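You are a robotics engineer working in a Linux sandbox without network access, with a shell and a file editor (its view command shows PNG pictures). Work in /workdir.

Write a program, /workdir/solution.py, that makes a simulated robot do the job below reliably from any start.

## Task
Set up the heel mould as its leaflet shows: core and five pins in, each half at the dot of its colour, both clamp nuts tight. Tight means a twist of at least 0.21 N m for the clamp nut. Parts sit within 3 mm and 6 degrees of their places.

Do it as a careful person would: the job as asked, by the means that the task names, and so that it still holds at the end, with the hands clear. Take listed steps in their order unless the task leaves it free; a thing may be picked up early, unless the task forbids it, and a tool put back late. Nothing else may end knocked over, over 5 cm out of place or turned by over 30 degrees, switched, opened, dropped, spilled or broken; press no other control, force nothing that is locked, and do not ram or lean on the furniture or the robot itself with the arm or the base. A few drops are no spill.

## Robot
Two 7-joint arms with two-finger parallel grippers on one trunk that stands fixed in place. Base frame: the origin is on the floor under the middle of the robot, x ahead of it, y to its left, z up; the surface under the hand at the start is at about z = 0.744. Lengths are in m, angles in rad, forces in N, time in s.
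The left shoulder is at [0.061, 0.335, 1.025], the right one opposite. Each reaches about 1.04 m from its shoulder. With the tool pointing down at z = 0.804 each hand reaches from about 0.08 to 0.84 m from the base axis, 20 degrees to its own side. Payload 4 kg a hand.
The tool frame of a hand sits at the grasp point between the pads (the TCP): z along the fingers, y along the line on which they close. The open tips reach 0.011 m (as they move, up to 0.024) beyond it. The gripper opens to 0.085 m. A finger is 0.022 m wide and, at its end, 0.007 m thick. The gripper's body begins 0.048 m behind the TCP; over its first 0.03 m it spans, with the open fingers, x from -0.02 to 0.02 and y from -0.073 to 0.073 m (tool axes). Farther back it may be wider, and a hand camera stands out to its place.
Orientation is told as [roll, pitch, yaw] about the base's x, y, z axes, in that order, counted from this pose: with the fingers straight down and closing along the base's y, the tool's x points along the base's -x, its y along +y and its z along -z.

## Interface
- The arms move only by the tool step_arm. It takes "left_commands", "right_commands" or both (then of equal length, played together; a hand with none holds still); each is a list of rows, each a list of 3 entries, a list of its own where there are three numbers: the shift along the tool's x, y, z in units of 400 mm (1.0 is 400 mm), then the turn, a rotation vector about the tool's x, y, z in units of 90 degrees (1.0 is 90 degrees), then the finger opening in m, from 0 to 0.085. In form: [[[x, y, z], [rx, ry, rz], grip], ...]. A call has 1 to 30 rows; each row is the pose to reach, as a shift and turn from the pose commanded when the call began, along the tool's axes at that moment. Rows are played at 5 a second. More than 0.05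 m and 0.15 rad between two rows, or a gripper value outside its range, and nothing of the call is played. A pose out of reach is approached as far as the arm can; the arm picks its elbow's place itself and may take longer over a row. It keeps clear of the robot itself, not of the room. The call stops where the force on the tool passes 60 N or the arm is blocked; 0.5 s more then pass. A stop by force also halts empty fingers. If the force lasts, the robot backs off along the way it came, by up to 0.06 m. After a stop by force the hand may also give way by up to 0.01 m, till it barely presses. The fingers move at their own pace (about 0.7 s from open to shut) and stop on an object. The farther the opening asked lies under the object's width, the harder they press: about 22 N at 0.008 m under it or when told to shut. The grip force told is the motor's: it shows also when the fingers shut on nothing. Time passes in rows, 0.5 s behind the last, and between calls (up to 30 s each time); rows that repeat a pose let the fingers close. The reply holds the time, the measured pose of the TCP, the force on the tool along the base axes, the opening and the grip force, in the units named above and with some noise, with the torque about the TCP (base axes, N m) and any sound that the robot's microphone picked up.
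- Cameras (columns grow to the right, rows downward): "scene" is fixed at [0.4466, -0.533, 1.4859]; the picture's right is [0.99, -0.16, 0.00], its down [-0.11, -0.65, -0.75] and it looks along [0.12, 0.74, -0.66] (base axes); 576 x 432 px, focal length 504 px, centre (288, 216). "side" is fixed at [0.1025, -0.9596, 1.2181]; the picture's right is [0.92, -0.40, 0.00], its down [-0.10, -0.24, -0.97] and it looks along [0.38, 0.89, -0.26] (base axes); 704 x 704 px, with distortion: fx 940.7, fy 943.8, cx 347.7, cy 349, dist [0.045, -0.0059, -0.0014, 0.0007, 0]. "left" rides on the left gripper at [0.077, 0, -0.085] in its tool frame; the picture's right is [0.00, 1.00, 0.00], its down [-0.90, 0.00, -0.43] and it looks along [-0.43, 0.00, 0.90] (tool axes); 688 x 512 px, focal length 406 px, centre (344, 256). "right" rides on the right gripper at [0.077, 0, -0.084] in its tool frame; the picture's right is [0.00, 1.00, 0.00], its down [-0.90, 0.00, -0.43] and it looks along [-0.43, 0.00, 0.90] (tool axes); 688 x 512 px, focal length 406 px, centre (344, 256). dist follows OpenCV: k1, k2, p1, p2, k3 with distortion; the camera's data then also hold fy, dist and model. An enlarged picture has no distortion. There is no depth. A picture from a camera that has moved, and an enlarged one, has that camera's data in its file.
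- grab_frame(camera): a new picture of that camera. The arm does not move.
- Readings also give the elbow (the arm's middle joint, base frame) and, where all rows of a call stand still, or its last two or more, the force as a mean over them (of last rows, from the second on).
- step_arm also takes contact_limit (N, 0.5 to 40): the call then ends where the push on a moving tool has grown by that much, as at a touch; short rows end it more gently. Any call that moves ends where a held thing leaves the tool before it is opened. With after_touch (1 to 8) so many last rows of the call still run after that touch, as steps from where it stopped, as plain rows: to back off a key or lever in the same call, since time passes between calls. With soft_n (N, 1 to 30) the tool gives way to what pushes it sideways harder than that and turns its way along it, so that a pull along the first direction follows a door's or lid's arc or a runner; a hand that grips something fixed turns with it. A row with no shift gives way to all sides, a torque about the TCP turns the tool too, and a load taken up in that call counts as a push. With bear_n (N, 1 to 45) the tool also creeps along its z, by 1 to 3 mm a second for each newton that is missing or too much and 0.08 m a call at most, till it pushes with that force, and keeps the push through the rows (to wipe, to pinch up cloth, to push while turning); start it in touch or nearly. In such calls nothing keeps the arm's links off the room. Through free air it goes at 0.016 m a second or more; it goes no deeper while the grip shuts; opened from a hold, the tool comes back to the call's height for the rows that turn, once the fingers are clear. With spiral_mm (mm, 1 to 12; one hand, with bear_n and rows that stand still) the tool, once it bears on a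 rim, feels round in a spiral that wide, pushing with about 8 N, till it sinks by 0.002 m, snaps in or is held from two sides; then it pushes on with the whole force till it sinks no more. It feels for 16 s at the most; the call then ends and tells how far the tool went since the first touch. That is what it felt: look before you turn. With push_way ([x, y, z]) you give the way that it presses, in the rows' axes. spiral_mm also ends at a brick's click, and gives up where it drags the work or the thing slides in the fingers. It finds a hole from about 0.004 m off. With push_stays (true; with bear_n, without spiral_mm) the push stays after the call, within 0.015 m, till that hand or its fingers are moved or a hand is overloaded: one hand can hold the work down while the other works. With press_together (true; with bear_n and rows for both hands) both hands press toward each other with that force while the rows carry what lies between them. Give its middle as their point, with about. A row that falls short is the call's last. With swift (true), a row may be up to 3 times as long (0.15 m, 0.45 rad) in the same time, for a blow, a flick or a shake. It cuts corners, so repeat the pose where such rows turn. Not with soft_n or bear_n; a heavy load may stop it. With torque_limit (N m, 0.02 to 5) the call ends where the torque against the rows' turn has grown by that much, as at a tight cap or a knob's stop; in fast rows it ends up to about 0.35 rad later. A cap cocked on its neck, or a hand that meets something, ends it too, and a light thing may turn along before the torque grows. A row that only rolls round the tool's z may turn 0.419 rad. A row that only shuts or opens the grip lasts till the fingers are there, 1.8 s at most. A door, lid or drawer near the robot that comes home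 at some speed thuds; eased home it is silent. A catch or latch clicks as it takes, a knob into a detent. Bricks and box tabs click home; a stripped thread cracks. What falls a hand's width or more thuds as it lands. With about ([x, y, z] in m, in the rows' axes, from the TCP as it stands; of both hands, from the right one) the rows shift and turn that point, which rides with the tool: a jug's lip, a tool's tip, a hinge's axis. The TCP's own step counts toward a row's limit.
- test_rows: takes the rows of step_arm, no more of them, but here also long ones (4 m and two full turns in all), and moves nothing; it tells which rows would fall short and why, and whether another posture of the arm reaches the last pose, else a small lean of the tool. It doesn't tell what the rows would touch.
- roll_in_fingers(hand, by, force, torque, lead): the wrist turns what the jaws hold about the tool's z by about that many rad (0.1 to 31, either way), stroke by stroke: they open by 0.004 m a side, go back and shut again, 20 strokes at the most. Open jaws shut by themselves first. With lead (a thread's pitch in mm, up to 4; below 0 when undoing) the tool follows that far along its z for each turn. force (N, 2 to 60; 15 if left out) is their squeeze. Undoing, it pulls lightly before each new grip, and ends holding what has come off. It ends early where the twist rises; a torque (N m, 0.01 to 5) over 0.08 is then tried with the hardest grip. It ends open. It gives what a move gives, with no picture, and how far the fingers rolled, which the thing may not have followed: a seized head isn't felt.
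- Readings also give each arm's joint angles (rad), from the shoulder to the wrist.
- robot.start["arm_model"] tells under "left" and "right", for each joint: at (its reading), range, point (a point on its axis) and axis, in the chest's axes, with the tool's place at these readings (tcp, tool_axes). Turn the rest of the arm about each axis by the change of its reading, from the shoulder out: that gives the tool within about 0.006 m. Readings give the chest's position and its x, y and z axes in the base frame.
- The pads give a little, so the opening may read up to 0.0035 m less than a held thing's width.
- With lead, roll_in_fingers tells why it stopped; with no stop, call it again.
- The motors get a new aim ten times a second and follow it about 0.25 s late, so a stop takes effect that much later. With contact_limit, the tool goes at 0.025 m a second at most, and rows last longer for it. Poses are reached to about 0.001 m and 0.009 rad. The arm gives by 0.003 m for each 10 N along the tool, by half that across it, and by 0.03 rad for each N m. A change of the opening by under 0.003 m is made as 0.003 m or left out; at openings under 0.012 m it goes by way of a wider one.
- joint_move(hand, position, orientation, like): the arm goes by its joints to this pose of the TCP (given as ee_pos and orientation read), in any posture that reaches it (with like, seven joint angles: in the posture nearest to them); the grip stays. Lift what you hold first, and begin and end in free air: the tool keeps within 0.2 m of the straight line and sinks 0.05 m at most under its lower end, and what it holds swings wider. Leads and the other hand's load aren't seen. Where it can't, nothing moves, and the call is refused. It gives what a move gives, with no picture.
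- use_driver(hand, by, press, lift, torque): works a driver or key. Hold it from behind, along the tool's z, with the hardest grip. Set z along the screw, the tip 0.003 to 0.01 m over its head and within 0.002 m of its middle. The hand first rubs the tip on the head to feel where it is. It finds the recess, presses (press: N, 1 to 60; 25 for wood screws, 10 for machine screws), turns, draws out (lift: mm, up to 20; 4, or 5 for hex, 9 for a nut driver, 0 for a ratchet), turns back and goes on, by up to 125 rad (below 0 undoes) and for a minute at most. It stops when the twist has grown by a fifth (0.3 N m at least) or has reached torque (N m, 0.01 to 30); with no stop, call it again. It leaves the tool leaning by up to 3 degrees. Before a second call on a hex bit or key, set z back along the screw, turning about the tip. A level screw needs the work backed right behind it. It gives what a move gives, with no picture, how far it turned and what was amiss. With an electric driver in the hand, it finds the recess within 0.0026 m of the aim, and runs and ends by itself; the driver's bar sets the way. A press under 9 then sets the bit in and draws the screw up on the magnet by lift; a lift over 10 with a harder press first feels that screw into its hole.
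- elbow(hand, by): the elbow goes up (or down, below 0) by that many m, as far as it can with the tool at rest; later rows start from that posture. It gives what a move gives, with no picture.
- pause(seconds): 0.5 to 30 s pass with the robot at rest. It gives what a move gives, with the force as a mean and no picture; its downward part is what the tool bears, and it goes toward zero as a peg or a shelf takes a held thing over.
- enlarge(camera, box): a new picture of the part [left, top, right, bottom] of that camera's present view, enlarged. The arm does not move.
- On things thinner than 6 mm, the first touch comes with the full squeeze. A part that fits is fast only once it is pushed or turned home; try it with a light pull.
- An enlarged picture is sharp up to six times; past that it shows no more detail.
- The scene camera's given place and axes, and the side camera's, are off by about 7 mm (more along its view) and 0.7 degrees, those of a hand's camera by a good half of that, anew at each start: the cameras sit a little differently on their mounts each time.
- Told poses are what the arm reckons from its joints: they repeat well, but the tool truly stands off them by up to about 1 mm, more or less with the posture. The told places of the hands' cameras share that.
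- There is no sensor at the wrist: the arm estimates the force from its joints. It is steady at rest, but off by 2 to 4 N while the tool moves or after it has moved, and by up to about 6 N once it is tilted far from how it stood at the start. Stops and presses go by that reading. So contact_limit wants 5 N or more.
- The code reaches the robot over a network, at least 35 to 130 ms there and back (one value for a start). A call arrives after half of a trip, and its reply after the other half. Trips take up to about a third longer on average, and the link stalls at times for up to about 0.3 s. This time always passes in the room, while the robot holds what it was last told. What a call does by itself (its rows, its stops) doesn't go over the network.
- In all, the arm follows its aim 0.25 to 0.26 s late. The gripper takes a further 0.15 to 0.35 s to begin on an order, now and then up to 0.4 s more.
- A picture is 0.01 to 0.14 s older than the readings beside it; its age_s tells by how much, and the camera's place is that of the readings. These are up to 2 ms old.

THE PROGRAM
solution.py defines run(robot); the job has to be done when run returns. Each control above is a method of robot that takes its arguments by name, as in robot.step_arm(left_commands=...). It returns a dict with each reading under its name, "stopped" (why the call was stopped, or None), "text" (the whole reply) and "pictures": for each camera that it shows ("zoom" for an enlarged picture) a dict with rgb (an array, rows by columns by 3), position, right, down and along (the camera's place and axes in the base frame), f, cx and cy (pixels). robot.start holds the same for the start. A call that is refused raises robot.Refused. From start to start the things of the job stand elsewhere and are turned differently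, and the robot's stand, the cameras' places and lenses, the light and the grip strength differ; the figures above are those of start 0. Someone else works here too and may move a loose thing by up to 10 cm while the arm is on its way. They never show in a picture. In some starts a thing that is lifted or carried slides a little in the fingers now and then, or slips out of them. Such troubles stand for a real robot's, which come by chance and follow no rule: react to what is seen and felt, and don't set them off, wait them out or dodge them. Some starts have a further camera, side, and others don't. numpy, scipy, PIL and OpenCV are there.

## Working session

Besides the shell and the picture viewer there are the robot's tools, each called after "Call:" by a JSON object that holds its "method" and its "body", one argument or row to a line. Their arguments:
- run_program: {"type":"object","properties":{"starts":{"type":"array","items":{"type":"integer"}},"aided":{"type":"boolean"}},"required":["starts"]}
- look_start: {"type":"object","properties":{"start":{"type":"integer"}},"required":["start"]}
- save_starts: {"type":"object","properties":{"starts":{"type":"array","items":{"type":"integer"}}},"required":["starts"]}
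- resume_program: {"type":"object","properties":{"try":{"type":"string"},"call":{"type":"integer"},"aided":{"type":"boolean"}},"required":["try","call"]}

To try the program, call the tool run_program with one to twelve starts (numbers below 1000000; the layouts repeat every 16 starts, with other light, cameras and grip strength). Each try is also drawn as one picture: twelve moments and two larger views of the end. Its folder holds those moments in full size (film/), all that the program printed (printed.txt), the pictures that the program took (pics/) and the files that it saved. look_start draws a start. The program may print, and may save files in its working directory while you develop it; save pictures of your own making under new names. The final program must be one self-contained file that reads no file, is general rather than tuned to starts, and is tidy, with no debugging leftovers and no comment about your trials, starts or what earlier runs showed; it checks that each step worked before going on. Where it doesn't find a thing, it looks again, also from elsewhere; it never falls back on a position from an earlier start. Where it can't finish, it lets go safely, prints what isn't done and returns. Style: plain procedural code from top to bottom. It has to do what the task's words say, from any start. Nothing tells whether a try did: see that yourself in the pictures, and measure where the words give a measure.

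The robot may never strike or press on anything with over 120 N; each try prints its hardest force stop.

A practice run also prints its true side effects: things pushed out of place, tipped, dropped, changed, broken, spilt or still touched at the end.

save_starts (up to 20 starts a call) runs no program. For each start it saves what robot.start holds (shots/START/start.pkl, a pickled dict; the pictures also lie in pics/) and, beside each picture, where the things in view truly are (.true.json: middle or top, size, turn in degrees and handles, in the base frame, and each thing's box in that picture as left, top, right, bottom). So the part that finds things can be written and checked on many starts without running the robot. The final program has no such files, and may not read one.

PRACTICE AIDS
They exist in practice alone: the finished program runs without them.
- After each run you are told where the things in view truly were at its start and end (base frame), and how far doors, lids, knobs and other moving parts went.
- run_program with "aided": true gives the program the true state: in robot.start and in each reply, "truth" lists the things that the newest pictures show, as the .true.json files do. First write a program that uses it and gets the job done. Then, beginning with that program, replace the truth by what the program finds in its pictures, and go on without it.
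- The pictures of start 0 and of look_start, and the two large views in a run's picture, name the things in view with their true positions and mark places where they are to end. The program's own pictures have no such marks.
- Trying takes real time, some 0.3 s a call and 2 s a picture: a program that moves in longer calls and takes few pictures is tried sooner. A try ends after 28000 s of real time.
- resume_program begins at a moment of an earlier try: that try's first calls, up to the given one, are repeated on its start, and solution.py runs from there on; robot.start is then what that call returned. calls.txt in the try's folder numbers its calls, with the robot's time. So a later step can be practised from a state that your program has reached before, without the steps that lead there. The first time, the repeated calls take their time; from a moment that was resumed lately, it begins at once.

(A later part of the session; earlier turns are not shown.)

Call:
{"method": "run_program", "body": {
  "starts": [105,106,107,108,109,110],
  "aided": false
}}

```text
start 105: the program ran to its end; ended at 1215 s after 592 calls; force stops 0; side effects: none; picture: runs/045_start105/film.png
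truly, at the start (base frame, m): pocket core middle [0.559, 0.199, 0.761], turned -131.0 degrees; core pin middle [0.745, 0.179, 0.768], turned -76.0 degrees; core pin middle [0.753, 0.148, 0.768], turned -76.0 degrees; core pin middle [0.761, 0.117, 0.768], turned -76.0 degrees; core pin middle [0.769, 0.086, 0.768], turned -76.0 degrees; core pin middle [0.777, 0.055, 0.768], turned -76.0 degrees; chase frame middle [0.651, -0.139, 0.755], turned -74.0 degrees; red dot mould half middle [0.549, 0.295, 0.761], turned -15.0 degrees; blue dot mould half middle [0.674, 0.261, 0.761], turned -80.0 degrees; top plate middle [0.641, 0.43, 0.755], turned -5.0 degrees; sprue bush middle [0.827, 0.14, 0.761], turned -172.0 degrees; clamp nut middle [0.479, -0.068, 0.757], turned -141.0 degrees; clamp nut middle [0.541, -0.155, 0.757], turned -127.0 degrees
truly, at the end (base frame, m): pocket core middle [0.647, 0.061, 0.771], turned -86.0 degrees; core pin middle [0.631, 0.045, 0.773], turned 154.0 degrees; core pin middle [0.663, 0.048, 0.773], turned -55.0 degrees; core pin middle [0.628, 0.077, 0.773], turned 48.0 degrees; core pin middle [0.663, 0.079, 0.773], turned -87.0 degrees; chase frame middle [0.647, 0.058, 0.777], turned -87.0 degrees; red dot mould half middle [0.626, 0.057, 0.783], turned -87.0 degrees; blue dot mould half middle [0.667, 0.059, 0.783], turned -87.0 degrees; top plate middle [0.646, 0.058, 0.803], turned 94.0 degrees; sprue bush middle [0.646, 0.057, 0.809], turned 179.0 degrees; clamp nut middle [0.651, -0.007, 0.819], turned -153.0 degrees; clamp nut middle [0.643, 0.122, 0.819], turned 75.0 degrees; red block heel middle [0.612, -0.365, 0.771], turned -74.0 degrees; red block heel middle [0.697, -0.36, 0.771], turned -106.0 degrees; gold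 trim plate middle [0.758, -0.286, 0.752], turned -71.0 degrees; gold trim plate middle [0.783, -0.36, 0.752], turned -96.0 degrees
The heel mould is set up.

start 106: the program ran to its end; ended at 1323 s after 650 calls; force stops 0; side effects: none; picture: runs/045_start106/film.png
truly, at the start (base frame, m): pocket core middle [0.606, 0.065, 0.754], turned 80.0 degrees; core pin middle [0.726, 0.004, 0.761], turned -81.0 degrees; core pin middle [0.731, -0.028, 0.761], turned -81.0 degrees; core pin middle [0.736, -0.06, 0.761], turned -81.0 degrees; core pin middle [0.741, -0.091, 0.761], turned -81.0 degrees; core pin middle [0.746, -0.123, 0.761], turned -81.0 degrees; chase frame middle [0.599, -0.283, 0.747], turned -8.0 degrees; red dot mould half middle [0.532, 0.176, 0.754], turned 94.0 degrees; blue dot mould half middle [0.702, 0.168, 0.754], turned 35.0 degrees; top plate middle [0.617, 0.294, 0.748], turned 8.0 degrees; sprue bush middle [0.488, -0.36, 0.754], turned 115.0 degrees; clamp nut middle [0.432, -0.124, 0.75], turned -91.0 degrees; clamp nut middle [0.42, -0.226, 0.75], turned 101.0 degrees; red block heel middle [0.49, -0.489, 0.763], turned -84.0 degrees; red block heel middle [0.575, -0.497, 0.763], turned -116.0 degrees; gold trim plate middle [0.647, -0.435, 0.745], turned -81.0 degrees
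truly, at the end (base frame, m): pocket core middle [0.596, -0.073, 0.764], turned -96.0 degrees; core pin middle [0.578, -0.087, 0.766], turned -82.0 degrees; core pin middle [0.61, -0.09, 0.766], turned -97.0 degrees; core pin middle [0.593, -0.099, 0.766], turned 144.0 degrees; core pin middle [0.58, -0.055, 0.766], turned -82.0 degrees; core pin middle [0.615, -0.059, 0.766], turned -66.0 degrees; chase frame middle [0.595, -0.078, 0.769], turned -97.0 degrees; red dot mould half middle [0.575, -0.076, 0.776], turned -97.0 degrees; blue dot mould half middle [0.615, -0.079, 0.776], turned -96.0 degrees; top plate middle [0.595, -0.077, 0.796], turned 84.0 degrees; sprue bush middle [0.595, -0.076, 0.802], turned 146.0 degrees; clamp nut middle [0.602, -0.013, 0.812], turned -150.0 degrees; clamp nut middle [0.588, -0.142, 0.812], turned 110.0 degrees; red block heel middle [0.49, -0.489, 0.763], turned -84.0 degrees; red block heel middle [0.575, -0.497, 0.763], turned -116.0 degrees; gold trim plate middle [0.647, -0.435, 0.745], turned -81.0 degrees
Setback: the pin slipped out of the fingers.
Setback: the blue half slipped out of the fingers.
Setback: the top plate slipped out of the fingers.
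The heel mould is set up.

start 107: the program ran to its end; ended at 1395 s after 711 calls; force stops 0; side effects: none; picture: runs/045_start107/film.png
truly, at the start (base frame, m): pocket core middle [0.436, 0.047, 0.744], turned -20.0 degrees; core pin middle [0.774, -0.067, 0.751], turned -104.0 degrees; core pin middle [0.767, -0.098, 0.751], turned -104.0 degrees; core pin middle [0.759, -0.129, 0.751], turned -104.0 degrees; core pin middle [0.752, -0.16, 0.751], turned -104.0 degrees; core pin middle [0.744, -0.191, 0.751], turned -104.0 degrees; chase frame middle [0.613, -0.315, 0.738], turned -14.0 degrees; red dot mould half middle [0.518, -0.023, 0.744], turned -133.0 degrees; blue dot mould half middle [0.732, 0.06, 0.744], turned -113.0 degrees; top plate middle [0.698, 0.245, 0.738], turned 61.0 degrees; sprue bush middle [0.738, -0.421, 0.744], turned -138.0 degrees; clamp nut middle [0.468, -0.122, 0.74], turned 149.0 degrees; clamp nut middle [0.439, -0.273, 0.74], turned -4.0 degrees; red block heel middle [0.534, -0.558, 0.754], turned -83.0 degrees; red block heel middle [0.618, -0.564, 0.754], turned -115.0 degrees
truly, at the end (base frame, m): pocket core middle [0.63, -0.14, 0.754], turned -95.0 degrees; core pin middle [0.612, -0.154, 0.756], turned 28.0 degrees; core pin middle [0.645, -0.157, 0.756], turned -111.0 degrees; core pin middle [0.627, -0.166, 0.756], turned 130.0 degrees; core pin middle [0.613, -0.122, 0.756], turned -110.0 degrees; core pin middle [0.649, -0.125, 0.756], turned -95.0 degrees; chase frame middle [0.629, -0.144, 0.76], turned -95.0 degrees; red dot mould half middle [0.608, -0.142, 0.766], turned -95.0 degrees; blue dot mould half middle [0.648, -0.146, 0.766], turned -95.0 degrees; top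 plate middle [0.629, -0.145, 0.786], turned -95.0 degrees; sprue bush middle [0.629, -0.145, 0.792], turned 6.0 degrees; clamp nut middle [0.635, -0.079, 0.802], turned -144.0 degrees; clamp nut middle [0.624, -0.209, 0.802], turned 11.0 degrees; red block heel middle [0.534, -0.558, 0.754], turned -83.0 degrees; red block heel middle [0.618, -0.564, 0.754], turned -115.0 degrees; gold trim plate middle [0.689, -0.5, 0.735], turned -80.0 degrees
The heel mould is set up.

start 108: the program ran to its end; ended at 1179 s after 574 calls; force stops 0; side effects: none; picture: runs/045_start108/film.png
truly, at the start (base frame, m): pocket core middle [0.44, 0.051, 0.744], turned 45.0 degrees; core pin middle [0.74, 0.13, 0.751], turned -82.0 degrees; core pin middle [0.745, 0.099, 0.751], turned -82.0 degrees; core pin middle [0.75, 0.067, 0.751], turned -82.0 degrees; core pin middle [0.754, 0.035, 0.751], turned -82.0 degrees; core pin middle [0.759, 0.004, 0.751], turned -82.0 degrees; chase frame middle [0.728, -0.24, 0.737], turned -161.0 degrees; red dot mould half middle [0.468, 0.163, 0.744], turned 17.0 degrees; blue dot mould half middle [0.651, 0.176, 0.744], turned 134.0 degrees; top plate middle [0.695, 0.346, 0.738], turned -19.0 degrees; sprue bush middle [0.478, -0.004, 0.743], turned 175.0 degrees; clamp nut middle [0.448, -0.092, 0.74], turned 44.0 degrees; clamp nut middle [0.607, -0.341, 0.74], turned -64.0 degrees; red block heel middle [0.596, -0.452, 0.753], turned -73.0 degrees; core pin rack middle [0.75, 0.067, 0.739], turned -82.0 degrees; red block heel middle [0.681, -0.445, 0.753], turned -105.0 degrees
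truly, at the end (base frame, m): pocket core middle [0.622, -0.025, 0.754], turned -85.0 degrees; core pin middle [0.607, -0.041, 0.756], turned 155.0 degrees; core pin middle [0.638, -0.007, 0.756], turned -85.0 degrees; chase frame middle [0.622, -0.029, 0.759], turned 95.0 degrees; red dot mould half middle [0.601, -0.031, 0.766], turned -85.0 degrees; blue dot mould half middle [0.642, -0.026, 0.766], turned -85.0 degrees; top plate middle [0.622, -0.029, 0.786], turned 94.0 degrees; sprue bush middle [0.622, -0.029, 0.792], turned 179.0 degrees; clamp nut middle [0.617, 0.036, 0.802], turned -177.0 degrees; clamp nut middle [0.627, -0.094, 0.802], turned -48.0 degrees; red block heel middle [0.596, -0.452, 0.753], turned -73.0 degrees; red block heel middle [0.681, -0.445, 0.753], turned -105.0 degrees; gold trim plate middle [0.741, -0.37, 0.735], turned -70.0 degrees; core pin rack middle [0.75, 0.067, 0.739], turned -82.0 degrees; gold trim plate middle [0.767, -0.443, 0.735], turned -95.0 degrees; bush stand middle [0.786, -0.126, 0.741], turned -85.0 degrees
The heel mould is set up.

start 109: the program ran to its end; ended at 1210 s after 618 calls; force stops 0; side effects: none; picture: runs/045_start109/film.png
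truly, at the start (base frame, m): pocket core middle [0.327, -0.08, 0.753], turned 149.0 degrees; core pin middle [0.709, -0.011, 0.76], turned -96.0 degrees; core pin middle [0.706, -0.043, 0.76], turned -96.0 degrees; core pin middle [0.703, -0.075, 0.76], turned -96.0 degrees; core pin middle [0.7, -0.107, 0.76], turned -96.0 degrees; core pin middle [0.696, -0.139, 0.76], turned -96.0 degrees; chase frame middle [0.615, -0.346, 0.746], turned 1.0 degrees; red dot mould half middle [0.528, 0.09, 0.753], turned -76.0 degrees; blue dot mould half middle [0.652, 0.09, 0.753], turned 120.0 degrees; top plate middle [0.637, 0.244, 0.747], turned -135.0 degrees; sprue bush middle [0.528, 0.007, 0.753], turned -98.0 degrees; clamp nut middle [0.403, -0.096, 0.749], turned 75.0 degrees; clamp nut middle [0.401, -0.304, 0.749], turned -29.0 degrees; bush stand middle [0.714, -0.225, 0.75], turned -91.0 degrees; red block heel middle [0.495, -0.533, 0.762], turned -79.0 degrees; gold trim plate middle [0.646, -0.464, 0.744], turned -76.0 degrees
truly, at the end (base frame, m): pocket core middle [0.56, -0.109, 0.763], turned -90.0 degrees; core pin middle [0.544, -0.125, 0.765], turned -136.0 degrees; core pin middle [0.576, -0.125, 0.765], turned -106.0 degrees; core pin middle [0.559, -0.136, 0.765], turned -91.0 degrees; core pin middle [0.543, -0.093, 0.765], turned 29.0 degrees; core pin middle [0.578, -0.093, 0.765], turned -91.0 degrees; chase frame middle [0.56, -0.113, 0.768], turned -90.0 degrees; red dot mould half middle [0.539, -0.113, 0.775], turned -91.0 degrees; blue dot mould half middle [0.579, -0.113, 0.775], turned -90.0 degrees; top plate middle [0.561, -0.113, 0.795], turned -90.0 degrees; sprue bush middle [0.56, -0.113, 0.801], turned -131.0 degrees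; clamp nut middle [0.559, -0.178, 0.811], turned -63.0 degrees; clamp nut middle [0.561, -0.048, 0.811], turned 57.0 degrees; red block heel middle [0.495, -0.533, 0.762], turned -79.0 degrees; red block heel middle [0.58, -0.534, 0.762], turned -111.0 degrees; gold trim plate middle [0.646, -0.464, 0.744], turned -76.0 degrees
Setback: the top plate slipped out of the fingers.
Setback: the top plate slipped out of the fingers.
The heel mould is set up.

start 110: the program ran to its end; ended at 1358 s after 661 calls; force stops 0; side effects: none; picture: runs/045_start110/film.png
truly, at the start (base frame, m): pocket core middle [0.38, 0.226, 0.758], turned -77.0 degrees; core pin middle [0.741, 0.134, 0.765], turned -89.0 degrees; core pin middle [0.742, 0.102, 0.765], turned -89.0 degrees; core pin middle [0.742, 0.07, 0.765], turned -89.0 degrees; core pin middle [0.743, 0.038, 0.765], turned -89.0 degrees; core pin middle [0.743, 0.006, 0.765], turned -89.0 degrees; chase frame middle [0.643, -0.199, 0.751], turned -92.0 degrees; red dot mould half middle [0.454, 0.213, 0.758], turned -117.0 degrees; blue dot mould half middle [0.694, 0.232, 0.758], turned -143.0 degrees; top plate middle [0.6, 0.386, 0.752], turned 160.0 degrees; sprue bush middle [0.712, -0.042, 0.757], turned -77.0 degrees; clamp nut middle [0.4, -0.126, 0.754], turned 139.0 degrees; clamp nut middle [0.435, -0.187, 0.754], turned -26.0 degrees; red block heel middle [0.509, -0.39, 0.767], turned -80.0 degrees
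truly, at the end (base frame, m): pocket core middle [0.588, 0.031, 0.768], turned -92.0 degrees; core pin middle [0.587, 0.005, 0.77], turned 27.0 degrees; core pin middle [0.571, 0.048, 0.77], turned -92.0 degrees; core pin middle [0.606, 0.047, 0.77], turned 27.0 degrees; chase frame middle [0.588, 0.027, 0.773], turned -93.0 degrees; red dot mould half middle [0.567, 0.028, 0.78], turned -92.0 degrees; blue dot mould half middle [0.608, 0.027, 0.78], turned -92.0 degrees; top plate middle [0.587, 0.028, 0.8], turned -92.0 degrees; sprue bush middle [0.587, 0.028, 0.806], turned -92.0 degrees; clamp nut middle [0.585, -0.038, 0.816], turned 158.0 degrees; clamp nut middle [0.591, 0.092, 0.816], turned -83.0 degrees; red block heel middle [0.509, -0.39, 0.767], turned -80.0 degrees; red block heel middle [0.594, -0.393, 0.767], turned -112.0 degrees; gold trim plate middle [0.663, -0.326, 0.749], turned -77.0 degrees; gold trim plate middle [0.68, -0.402, 0.749], turned -102.0 degrees; bush stand middle [0.738, -0.089, 0.755], turned -92.0 degrees
Setback: the core slipped out of the fingers.
Setback: the top plate slipped out of the fingers.
The heel mould is set up.
```

```bash
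cd /workdir && for s in 105 108 110; do echo == $s; ls runs/045_start$s/pics/*.png | wc -l; done; ls runs/045_start108/pics | head -8; python3 - <<'E'
import glob,cv2,numpy as np
for s in (105,108,110):
    fs=sorted(glob.glob(f'/workdir/runs/045_start{s}/pics/*.png'))
    n=len(fs)
    sel=fs[int(n*0.50):int(n*0.80)]
    ims=[]
    for f in sel[:60]:
        im=cv2.resize(cv2.imread(f),(160,120))
        cv2.putText(im,f.split('/')[-1][:3],(2,14),0,0.5,(0,255,255),1)
        ims.append(im)
    while len(ims)%10: ims.append(np.zeros_like(ims[0]))
    cv2.imwrite(f'/workdir/tmp/sheet{s}.png',np.vstack([np.hstack(ims[i:i+10]) for i in range(0,len(ims),10)]))
E
```

```text
== 105
196
== 108
187
== 110
225
000_left.json
000_left.png
000_right.json
000_right.png
000_scene.json
000_scene.png
000_side.json
000_side.png
```

View /workdir/tmp/sheet108.png

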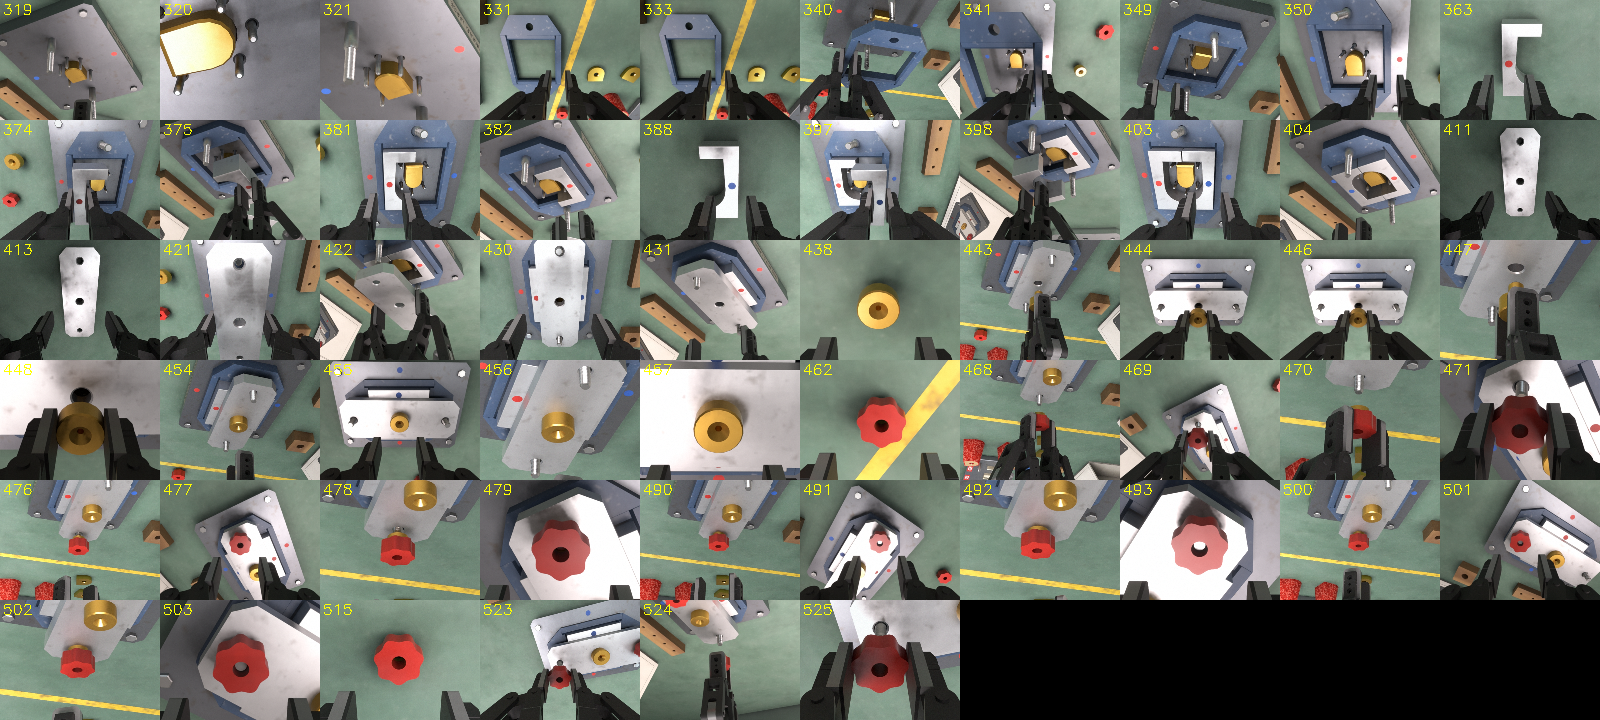

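View /workdir/tmp/sheet105.png

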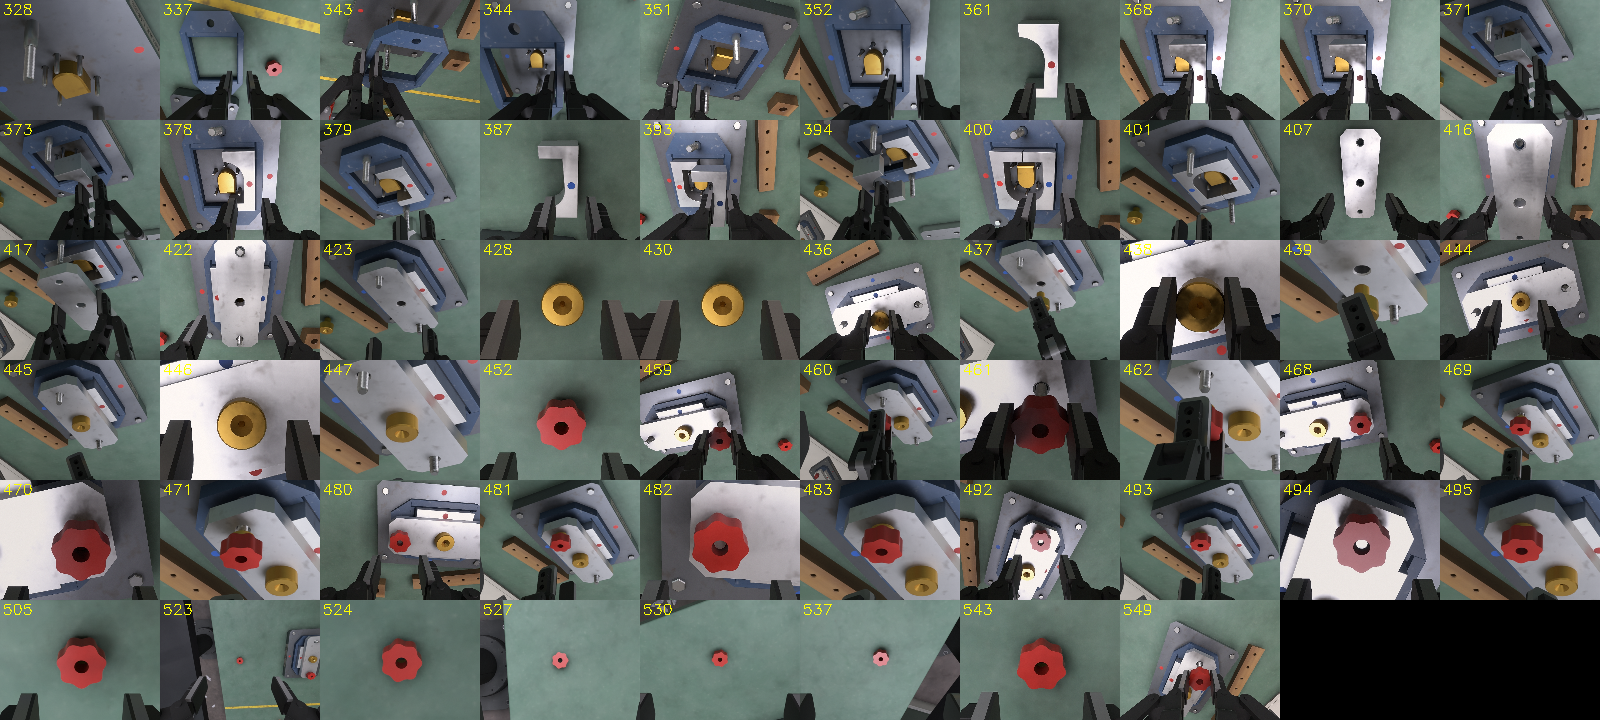

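View /workdir/tmp/sheet110.png

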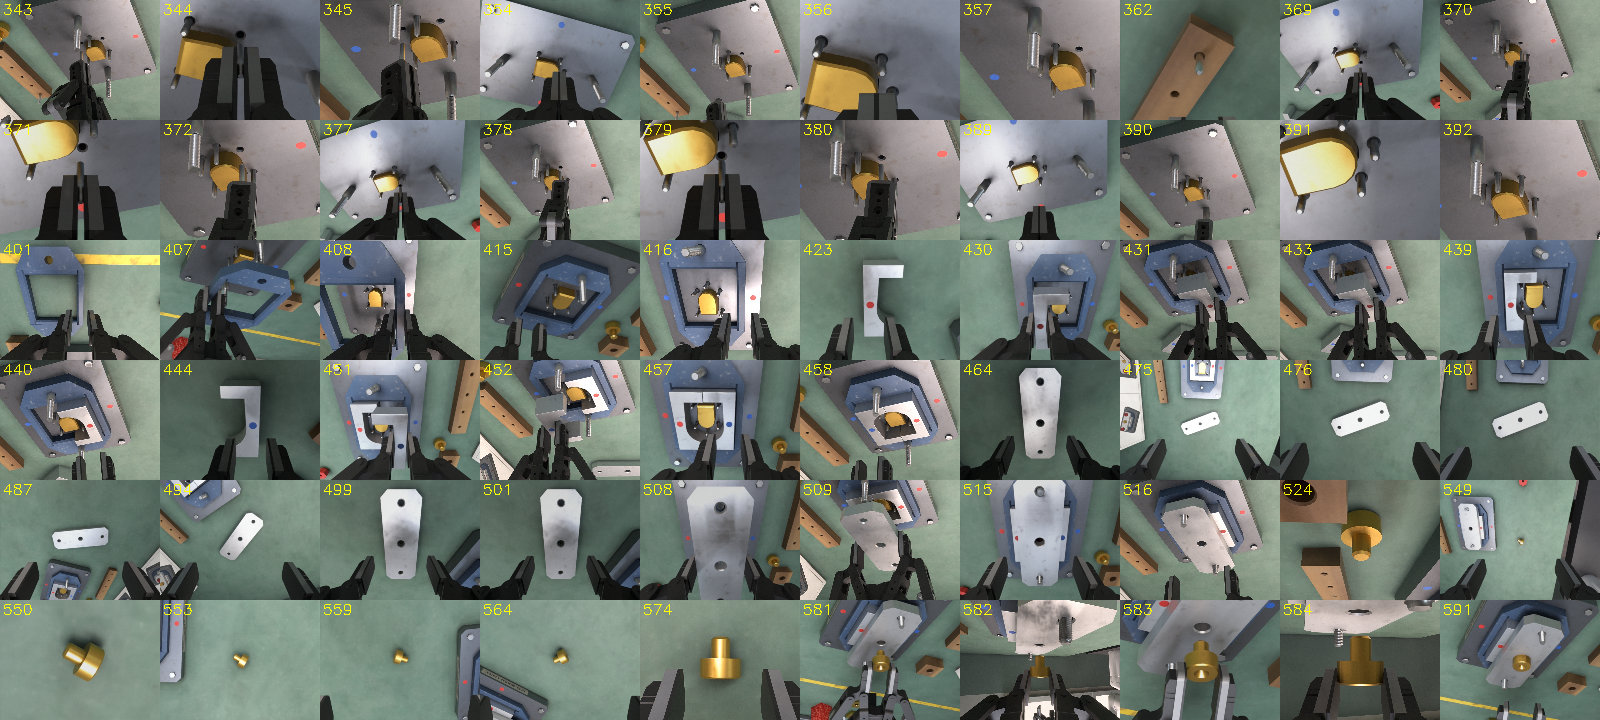

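```bash
cd /workdir && python3 - <<'E'
import glob,cv2,numpy as np
rows=[]
for picks in (((105,328),(108,321),(110,392)),((105,400),(108,403),(110,457))):
    ims=[]
    for s,n in picks:
        im=cv2.imread(glob.glob(f'runs/045_start{s}/pics/{n}_*.png')[0])
        h,w=im.shape[:2]
        if len(rows): im=im[h//4:3*h//4,w//4:3*w//4]
        im=cv2.resize(im,(520,390),interpolation=cv2.INTER_CUBIC)
        im=(255*(im/255.)**0.7).astype(np.uint8)
        cv2.putText(im,f'{s}:{n}',(4,20),0,0.7,(0,255,255),2)
        ims.append(im)
    rows.append(np.hstack(ims))
cv2.imwrite('tmp/pins_check.png',np.vstack(rows))
E
cmp solution.py runs/045_start110/solution.py && cmp solution.py runs/044_start100/solution.py && echo same
```

```text
same
```

View /workdir/tmp/pins_check.png

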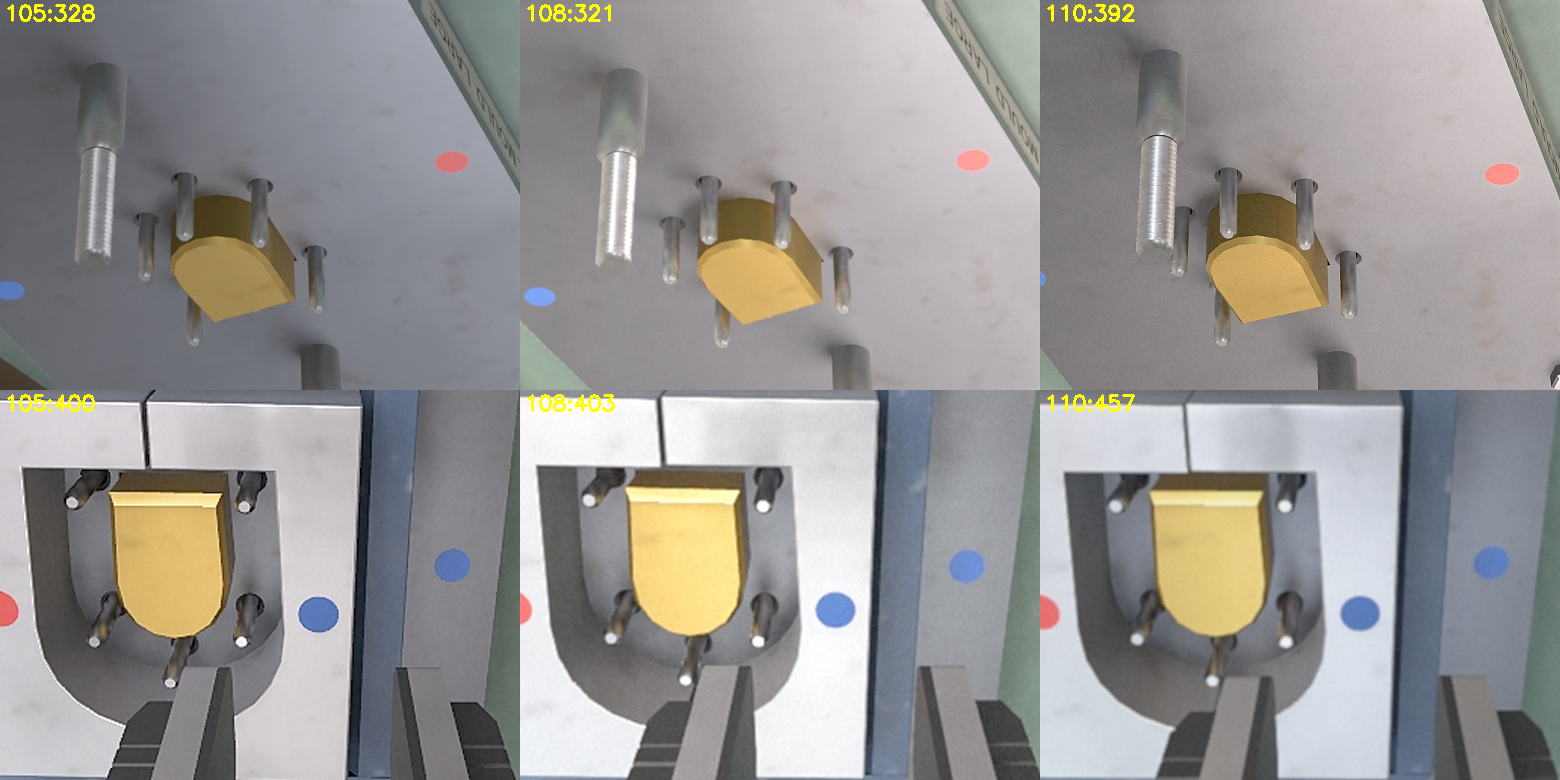

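Call:
{"method": "run_program", "body": {
  "starts": [111,112,113,114,115],
  "aided": false
}}

```text
start 111: the program ran to its end; ended at 1252 s after 644 calls; force stops 0; side effects: none; picture: runs/046_start111/film.png
truly, at the start (base frame, m): pocket core middle [0.48, 0.047, 0.747], turned -112.0 degrees; core pin middle [0.738, 0.171, 0.754], turned -70.0 degrees; core pin middle [0.75, 0.141, 0.754], turned -70.0 degrees; core pin middle [0.761, 0.111, 0.754], turned -70.0 degrees; core pin middle [0.772, 0.081, 0.754], turned -70.0 degrees; core pin middle [0.783, 0.051, 0.754], turned -70.0 degrees; chase frame middle [0.49, -0.273, 0.741], turned -175.0 degrees; red dot mould half middle [0.646, 0.263, 0.747], turned -109.0 degrees; blue dot mould half middle [0.74, 0.28, 0.747], turned 64.0 degrees; top plate middle [0.488, 0.272, 0.741], turned -37.0 degrees; sprue bush middle [0.494, -0.157, 0.747], turned 114.0 degrees; clamp nut middle [0.464, -0.007, 0.743], turned -87.0 degrees; clamp nut middle [0.609, -0.125, 0.743], turned 160.0 degrees; red block heel middle [0.606, -0.374, 0.757], turned -75.0 degrees; red block heel middle [0.691, -0.369, 0.757], turned -107.0 degrees; gold trim plate middle [0.752, -0.295, 0.738], turned -72.0 degrees
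truly, at the end (base frame, m): pocket core middle [0.641, 0.053, 0.757], turned -87.0 degrees; core pin middle [0.625, 0.036, 0.759], turned 153.0 degrees; core pin middle [0.658, 0.039, 0.759], turned -162.0 degrees; core pin middle [0.642, 0.027, 0.759], turned 49.0 degrees; core pin middle [0.622, 0.068, 0.759], turned -56.0 degrees; core pin middle [0.658, 0.07, 0.759], turned -71.0 degrees; chase frame middle [0.641, 0.049, 0.763], turned 93.0 degrees; red dot mould half middle [0.621, 0.047, 0.769], turned -87.0 degrees; blue dot mould half middle [0.661, 0.05, 0.769], turned -87.0 degrees; top plate middle [0.641, 0.049, 0.789], turned 94.0 degrees; sprue bush middle [0.641, 0.05, 0.795], turned 115.0 degrees; clamp nut middle [0.645, -0.016, 0.805], turned -87.0 degrees; clamp nut middle [0.637, 0.114, 0.805], turned 74.0 degrees; red block heel middle [0.606, -0.374, 0.757], turned -75.0 degrees; red block heel middle [0.691, -0.369, 0.757], turned -107.0 degrees; gold trim plate middle [0.752, -0.295, 0.738], turned -72.0 degrees
Setback: the chase frame isn't where it was.
Setback: the red half slipped out of the fingers.
The heel mould is set up.

start 112: the program ran to its end; ended at 1167 s after 550 calls; force stops 0; side effects: none; picture: runs/046_start112/film.png
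truly, at the start (base frame, m): pocket core middle [0.493, 0.177, 0.745], turned 151.0 degrees; core pin middle [0.775, 0.202, 0.752], turned -87.0 degrees; core pin middle [0.776, 0.171, 0.752], turned -87.0 degrees; core pin middle [0.778, 0.139, 0.752], turned -87.0 degrees; core pin middle [0.78, 0.107, 0.752], turned -87.0 degrees; core pin middle [0.781, 0.075, 0.752], turned -87.0 degrees; chase frame middle [0.683, -0.115, 0.739], turned -4.0 degrees; red dot mould half middle [0.517, 0.416, 0.745], turned -39.0 degrees; blue dot mould half middle [0.615, 0.282, 0.745], turned -158.0 degrees; top plate middle [0.744, 0.474, 0.739], turned 57.0 degrees; sprue bush middle [0.725, 0.198, 0.743], turned 99.0 degrees; clamp nut middle [0.462, 0.098, 0.741], turned 144.0 degrees; clamp nut middle [0.474, 0.019, 0.741], turned 29.0 degrees; red block heel middle [0.612, -0.324, 0.755], turned -73.0 degrees
truly, at the end (base frame, m): pocket core middle [0.638, 0.103, 0.755], turned -85.0 degrees; core pin middle [0.622, 0.087, 0.757], turned -100.0 degrees; core pin middle [0.655, 0.09, 0.757], turned -58.0 degrees; core pin middle [0.64, 0.078, 0.757], turned -85.0 degrees; core pin middle [0.618, 0.119, 0.757], turned 35.0 degrees; core pin middle [0.653, 0.122, 0.757], turned 35.0 degrees; chase frame middle [0.637, 0.1, 0.761], turned -85.0 degrees; red dot mould half middle [0.617, 0.099, 0.767], turned -85.0 degrees; blue dot mould half middle [0.658, 0.102, 0.767], turned -85.0 degrees; top plate middle [0.637, 0.1, 0.787], turned 94.0 degrees; sprue bush middle [0.638, 0.1, 0.794], turned 19.0 degrees; clamp nut middle [0.632, 0.165, 0.803], turned -128.0 degrees; clamp nut middle [0.643, 0.035, 0.803], turned 24.0 degrees; red block heel middle [0.612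, -0.324, 0.755], turned -73.0 degrees; red block heel middle [0.697, -0.316, 0.755], turned -105.0 degrees; gold trim plate middle [0.756, -0.241, 0.736], turned -70.0 degrees
The heel mould is set up.

start 113: the program ran to its end; ended at 1169 s after 585 calls; force stops 0; side effects: none; picture: runs/046_start113/film.png
truly, at the start (base frame, m): pocket core middle [0.554, 0.128, 0.762], turned -16.0 degrees; core pin middle [0.728, -0.024, 0.768], turned -91.0 degrees; core pin middle [0.727, -0.056, 0.768], turned -91.0 degrees; core pin middle [0.727, -0.088, 0.768], turned -91.0 degrees; core pin middle [0.726, -0.12, 0.768], turned -91.0 degrees; core pin middle [0.726, -0.152, 0.768], turned -91.0 degrees; chase frame middle [0.574, -0.284, 0.755], turned -6.0 degrees; red dot mould half middle [0.627, 0.129, 0.761], turned -85.0 degrees; blue dot mould half middle [0.744, 0.035, 0.761], turned 162.0 degrees; top plate middle [0.367, 0.052, 0.755], turned -76.0 degrees; sprue bush middle [0.546, -0.399, 0.761], turned 176.0 degrees; clamp nut middle [0.47, -0.154, 0.757], turned -82.0 degrees; clamp nut middle [0.414, -0.247, 0.757], turned 84.0 degrees; red block heel middle [0.492, -0.516, 0.771], turned -84.0 degrees; red block heel middle [0.577, -0.525, 0.771], turned -116.0 degrees; gold trim plate middle [0.649, -0.462, 0.752], turned -81.0 degrees
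truly, at the end (base frame, m): pocket core middle [0.597, -0.101, 0.772], turned -96.0 degrees; core pin middle [0.579, -0.114, 0.774], turned -141.0 degrees; core pin middle [0.611, -0.118, 0.774], turned -96.0 degrees; core pin middle [0.594, -0.127, 0.774], turned -81.0 degrees; core pin middle [0.581, -0.083, 0.773], turned -82.0 degrees; core pin middle [0.616, -0.086, 0.774], turned -81.0 degrees; chase frame middle [0.596, -0.105, 0.777], turned -96.0 degrees; red dot mould half middle [0.576, -0.103, 0.783], turned -96.0 degrees; blue dot mould half middle [0.617, -0.107, 0.784], turned -96.0 degrees; top plate middle [0.596, -0.104, 0.803], turned -96.0 degrees; sprue bush middle [0.596, -0.104, 0.81], turned -156.0 degrees; clamp nut middle [0.59, -0.169, 0.82], turned -87.0 degrees; clamp nut middle [0.603, -0.04, 0.819], turned 156.0 degrees; red block heel middle [0.492, -0.516, 0.771], turned -84.0 degrees; red block heel middle [0.577, -0.525, 0.771], turned -116.0 degrees; gold trim plate middle [0.649, -0.462, 0.752], turned -81.0 degrees
The heel mould is set up.

start 114: the program ran to its end; ended at 1224 s after 582 calls; force stops 0; side effects: none; picture: runs/046_start114/film.png
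truly, at the start (base frame, m): pocket core middle [0.471, 0.045, 0.747], turned 63.0 degrees; core pin middle [0.759, -0.068, 0.754], turned -87.0 degrees; core pin middle [0.761, -0.1, 0.754], turned -87.0 degrees; core pin middle [0.762, -0.132, 0.754], turned -87.0 degrees; core pin middle [0.764, -0.164, 0.754], turned -87.0 degrees; core pin middle [0.766, -0.196, 0.754], turned -87.0 degrees; chase frame middle [0.646, -0.361, 0.74], turned 81.0 degrees; red dot mould half middle [0.581, 0.036, 0.747], turned 174.0 degrees; blue dot mould half middle [0.781, 0.057, 0.747], turned -168.0 degrees; top plate middle [0.632, 0.241, 0.741], turned -118.0 degrees; sprue bush middle [0.545, -0.15, 0.744], turned 25.0 degrees; clamp nut middle [0.453, -0.262, 0.743], turned 9.0 degrees; clamp nut middle [0.513, -0.408, 0.743], turned -111.0 degrees
truly, at the end (base frame, m): pocket core middle [0.638, -0.135, 0.757], turned -95.0 degrees; chase frame middle [0.636, -0.138, 0.762], turned 84.0 degrees; red dot mould half middle [0.616, -0.136, 0.769], turned -96.0 degrees; blue dot mould half middle [0.657, -0.141, 0.769], turned -96.0 degrees; top plate middle [0.637, -0.139, 0.789], turned 84.0 degrees; sprue bush middle [0.637, -0.14, 0.795], turned -171.0 degrees; clamp nut middle [0.63, -0.203, 0.805], turned 16.0 degrees; clamp nut middle [0.643, -0.074, 0.805], turned -42.0 degrees; red block heel middle [0.534, -0.55, 0.756], turned -84.0 degrees; red block heel middle [0.619, -0.559, 0.756], turned -116.0 degrees; gold trim plate middle [0.691, -0.496, 0.738], turned -81.0 degrees; gold trim plate middle [0.703, -0.572, 0.738], turned -106.0 degrees; bush stand middle [0.78, -0.264, 0.744], turned -96.0 degrees; steel heel tube middle [0.752, -0.635, 0.757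], turned -96.0 degrees; steel heel tube middle [0.749, -0.667, 0.757], turned -96.0 degrees; core pin rack middle [0.762, -0.132, 0.742], turned -87.0 degrees
The heel mould is set up.

start 115: the program ran to its end; ended at 1420 s after 711 calls; force stops 0; side effects: none; picture: runs/046_start115/film.png
truly, at the start (base frame, m): pocket core middle [0.557, 0.257, 0.745], turned -103.0 degrees; core pin middle [0.758, 0.262, 0.752], turned -83.0 degrees; core pin middle [0.762, 0.23, 0.752], turned -83.0 degrees; core pin middle [0.766, 0.198, 0.752], turned -83.0 degrees; core pin middle [0.77, 0.166, 0.752], turned -83.0 degrees; core pin middle [0.774, 0.135, 0.752], turned -83.0 degrees; chase frame middle [0.767, -0.188, 0.739], turned 2.0 degrees; red dot mould half middle [0.661, 0.237, 0.745], turned -113.0 degrees; blue dot mould half middle [0.759, 0.385, 0.745], turned 179.0 degrees; top plate middle [0.574, 0.47, 0.739], turned -51.0 degrees; sprue bush middle [0.54, 0.022, 0.745], turned -138.0 degrees; clamp nut middle [0.461, -0.055, 0.741], turned -54.0 degrees; clamp nut middle [0.45, -0.114, 0.741], turned -169.0 degrees; red block heel middle [0.613, -0.362, 0.755], turned -76.0 degrees
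truly, at the end (base frame, m): pocket core middle [0.663, 0.063, 0.755], turned -88.0 degrees; core pin middle [0.679, 0.048, 0.757], turned -58.0 degrees; core pin middle [0.663, 0.037, 0.757], turned -103.0 degrees; core pin middle [0.644, 0.079, 0.757], turned 32.0 degrees; core pin middle [0.679, 0.08, 0.757], turned -88.0 degrees; chase frame middle [0.662, 0.059, 0.761], turned 92.0 degrees; red dot mould half middle [0.641, 0.059, 0.767], turned -88.0 degrees; blue dot mould half middle [0.682, 0.06, 0.767], turned -89.0 degrees; top plate middle [0.662, 0.058, 0.787], turned -89.0 degrees; sprue bush middle [0.662, 0.058, 0.793], turned -133.0 degrees; clamp nut middle [0.664, -0.006, 0.803], turned -51.0 degrees; clamp nut middle [0.66, 0.124, 0.803], turned 78.0 degrees; red block heel middle [0.613, -0.362, 0.755], turned -76.0 degrees; red block heel middle [0.698, -0.36, 0.755], turned -108.0 degrees; gold trim plate middle [0.762, -0.288, 0.736], turned -73.0 degrees; core pin rack middle [0.766, 0.198, 0.74], turned -83.0 degrees
Setback: the core wasn't caught by the fingers.
The heel mould is set up.
```

```bash
cd /workdir && python3 - <<'E'
import glob,cv2,numpy as np
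def small(f): 
    a=cv2.resize(cv2.imread(f),(40,30),interpolation=cv2.INTER_AREA).astype(float)
    a-=a.mean((0,1)); return a/np.linalg.norm(a)
refs=[[small(glob.glob(f'runs/045_start{s}/pics/{n}_*.png')[0]) for s,n in picks] for picks in (((105,352),(108,350),(110,416)),((105,400),(108,403),(110,457)))]
rows=[]
for s in (114,115):
    fs=sorted(glob.glob(f'runs/046_start{s}/pics/*.png'))
    sm=[small(f) for f in fs]
    ims=[]
    for ref,k in zip(refs,(1,2)):
        sc=np.array([max((a*r).sum() for r in ref) for a in sm])
        for i in sorted(np.argsort(-sc)[:k]):
            im=cv2.imread(fs[i]); h,w=im.shape[:2]
            im=cv2.resize(im[h//5:4*h//5,w//5:4*w//5],(520,390),interpolation=cv2.INTER_CUBIC)
            im=(255*(im/255.)**0.7).astype(np.uint8)
            cv2.putText(im,f'{s}:'+fs[i].split('/')[-1][:3],(4,20),0,0.7,(0,255,255),2)
            ims.append(im)
    rows.append(np.hstack(ims))
cv2.imwrite('tmp/pins_check2.png',np.vstack(rows))
E
cat runs/04[456]_start*/printed.txt | sort | uniq -c; grep -l slipped runs/04[456]_start*/printed.txt | wc -l
```

```text
      1 Setback: the blue half slipped out of the fingers.
      1 Setback: the chase frame isn't where it was.
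      1 Setback: the core slipped out of the fingers.
      1 Setback: the core wasn't caught by the fingers.
      3 Setback: the pin slipped out of the fingers.
      1 Setback: the red half slipped out of the fingers.
      1 Setback: the red half wasn't caught by the fingers.
      1 Setback: the sprue bush slipped out of the fingers.
      1 Setback: the top plate isn't where it was.
      5 Setback: the top plate slipped out of the fingers.
     16 The heel mould is set up.
6
```

View /workdir/tmp/pins_check2.png

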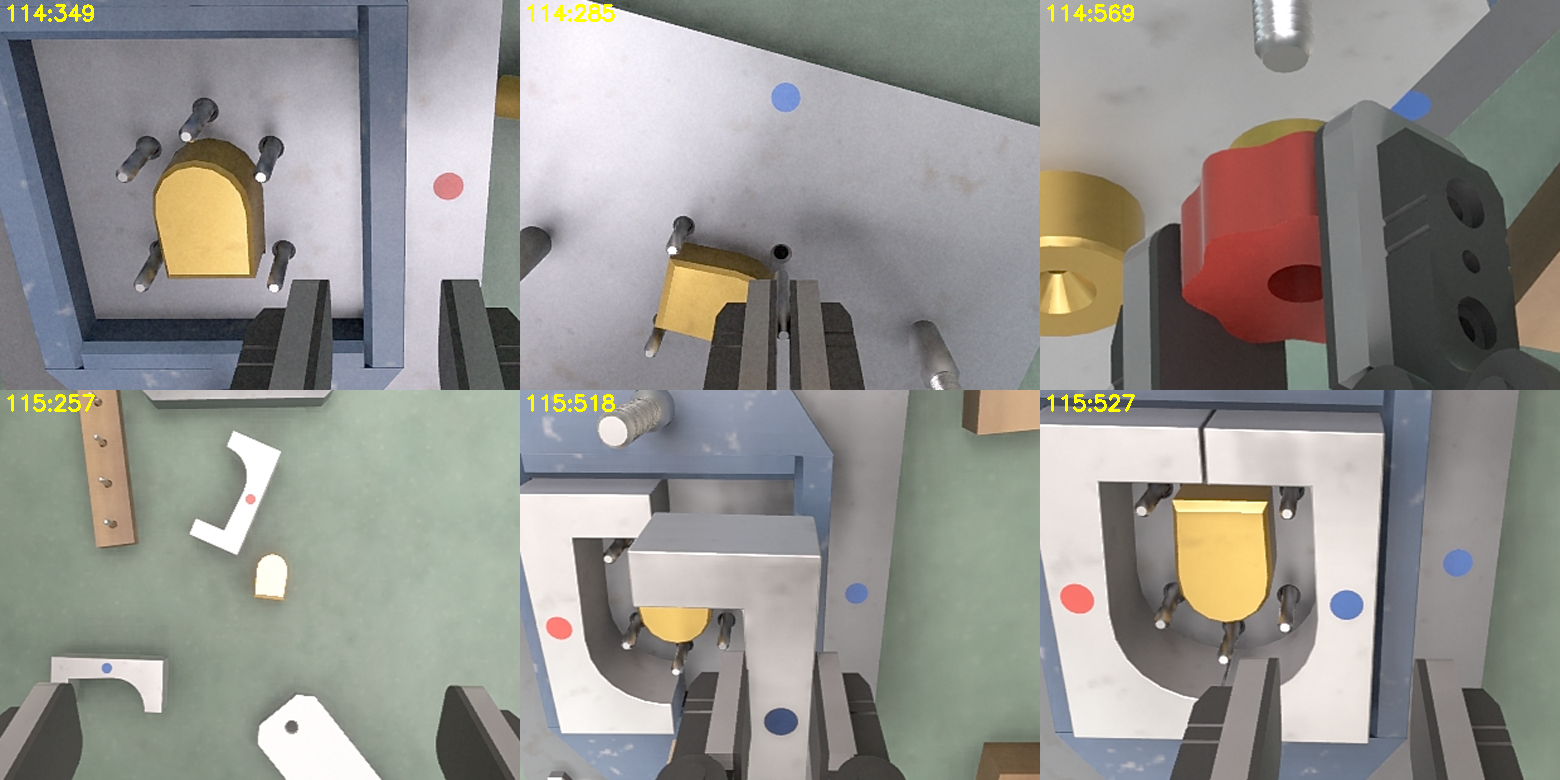

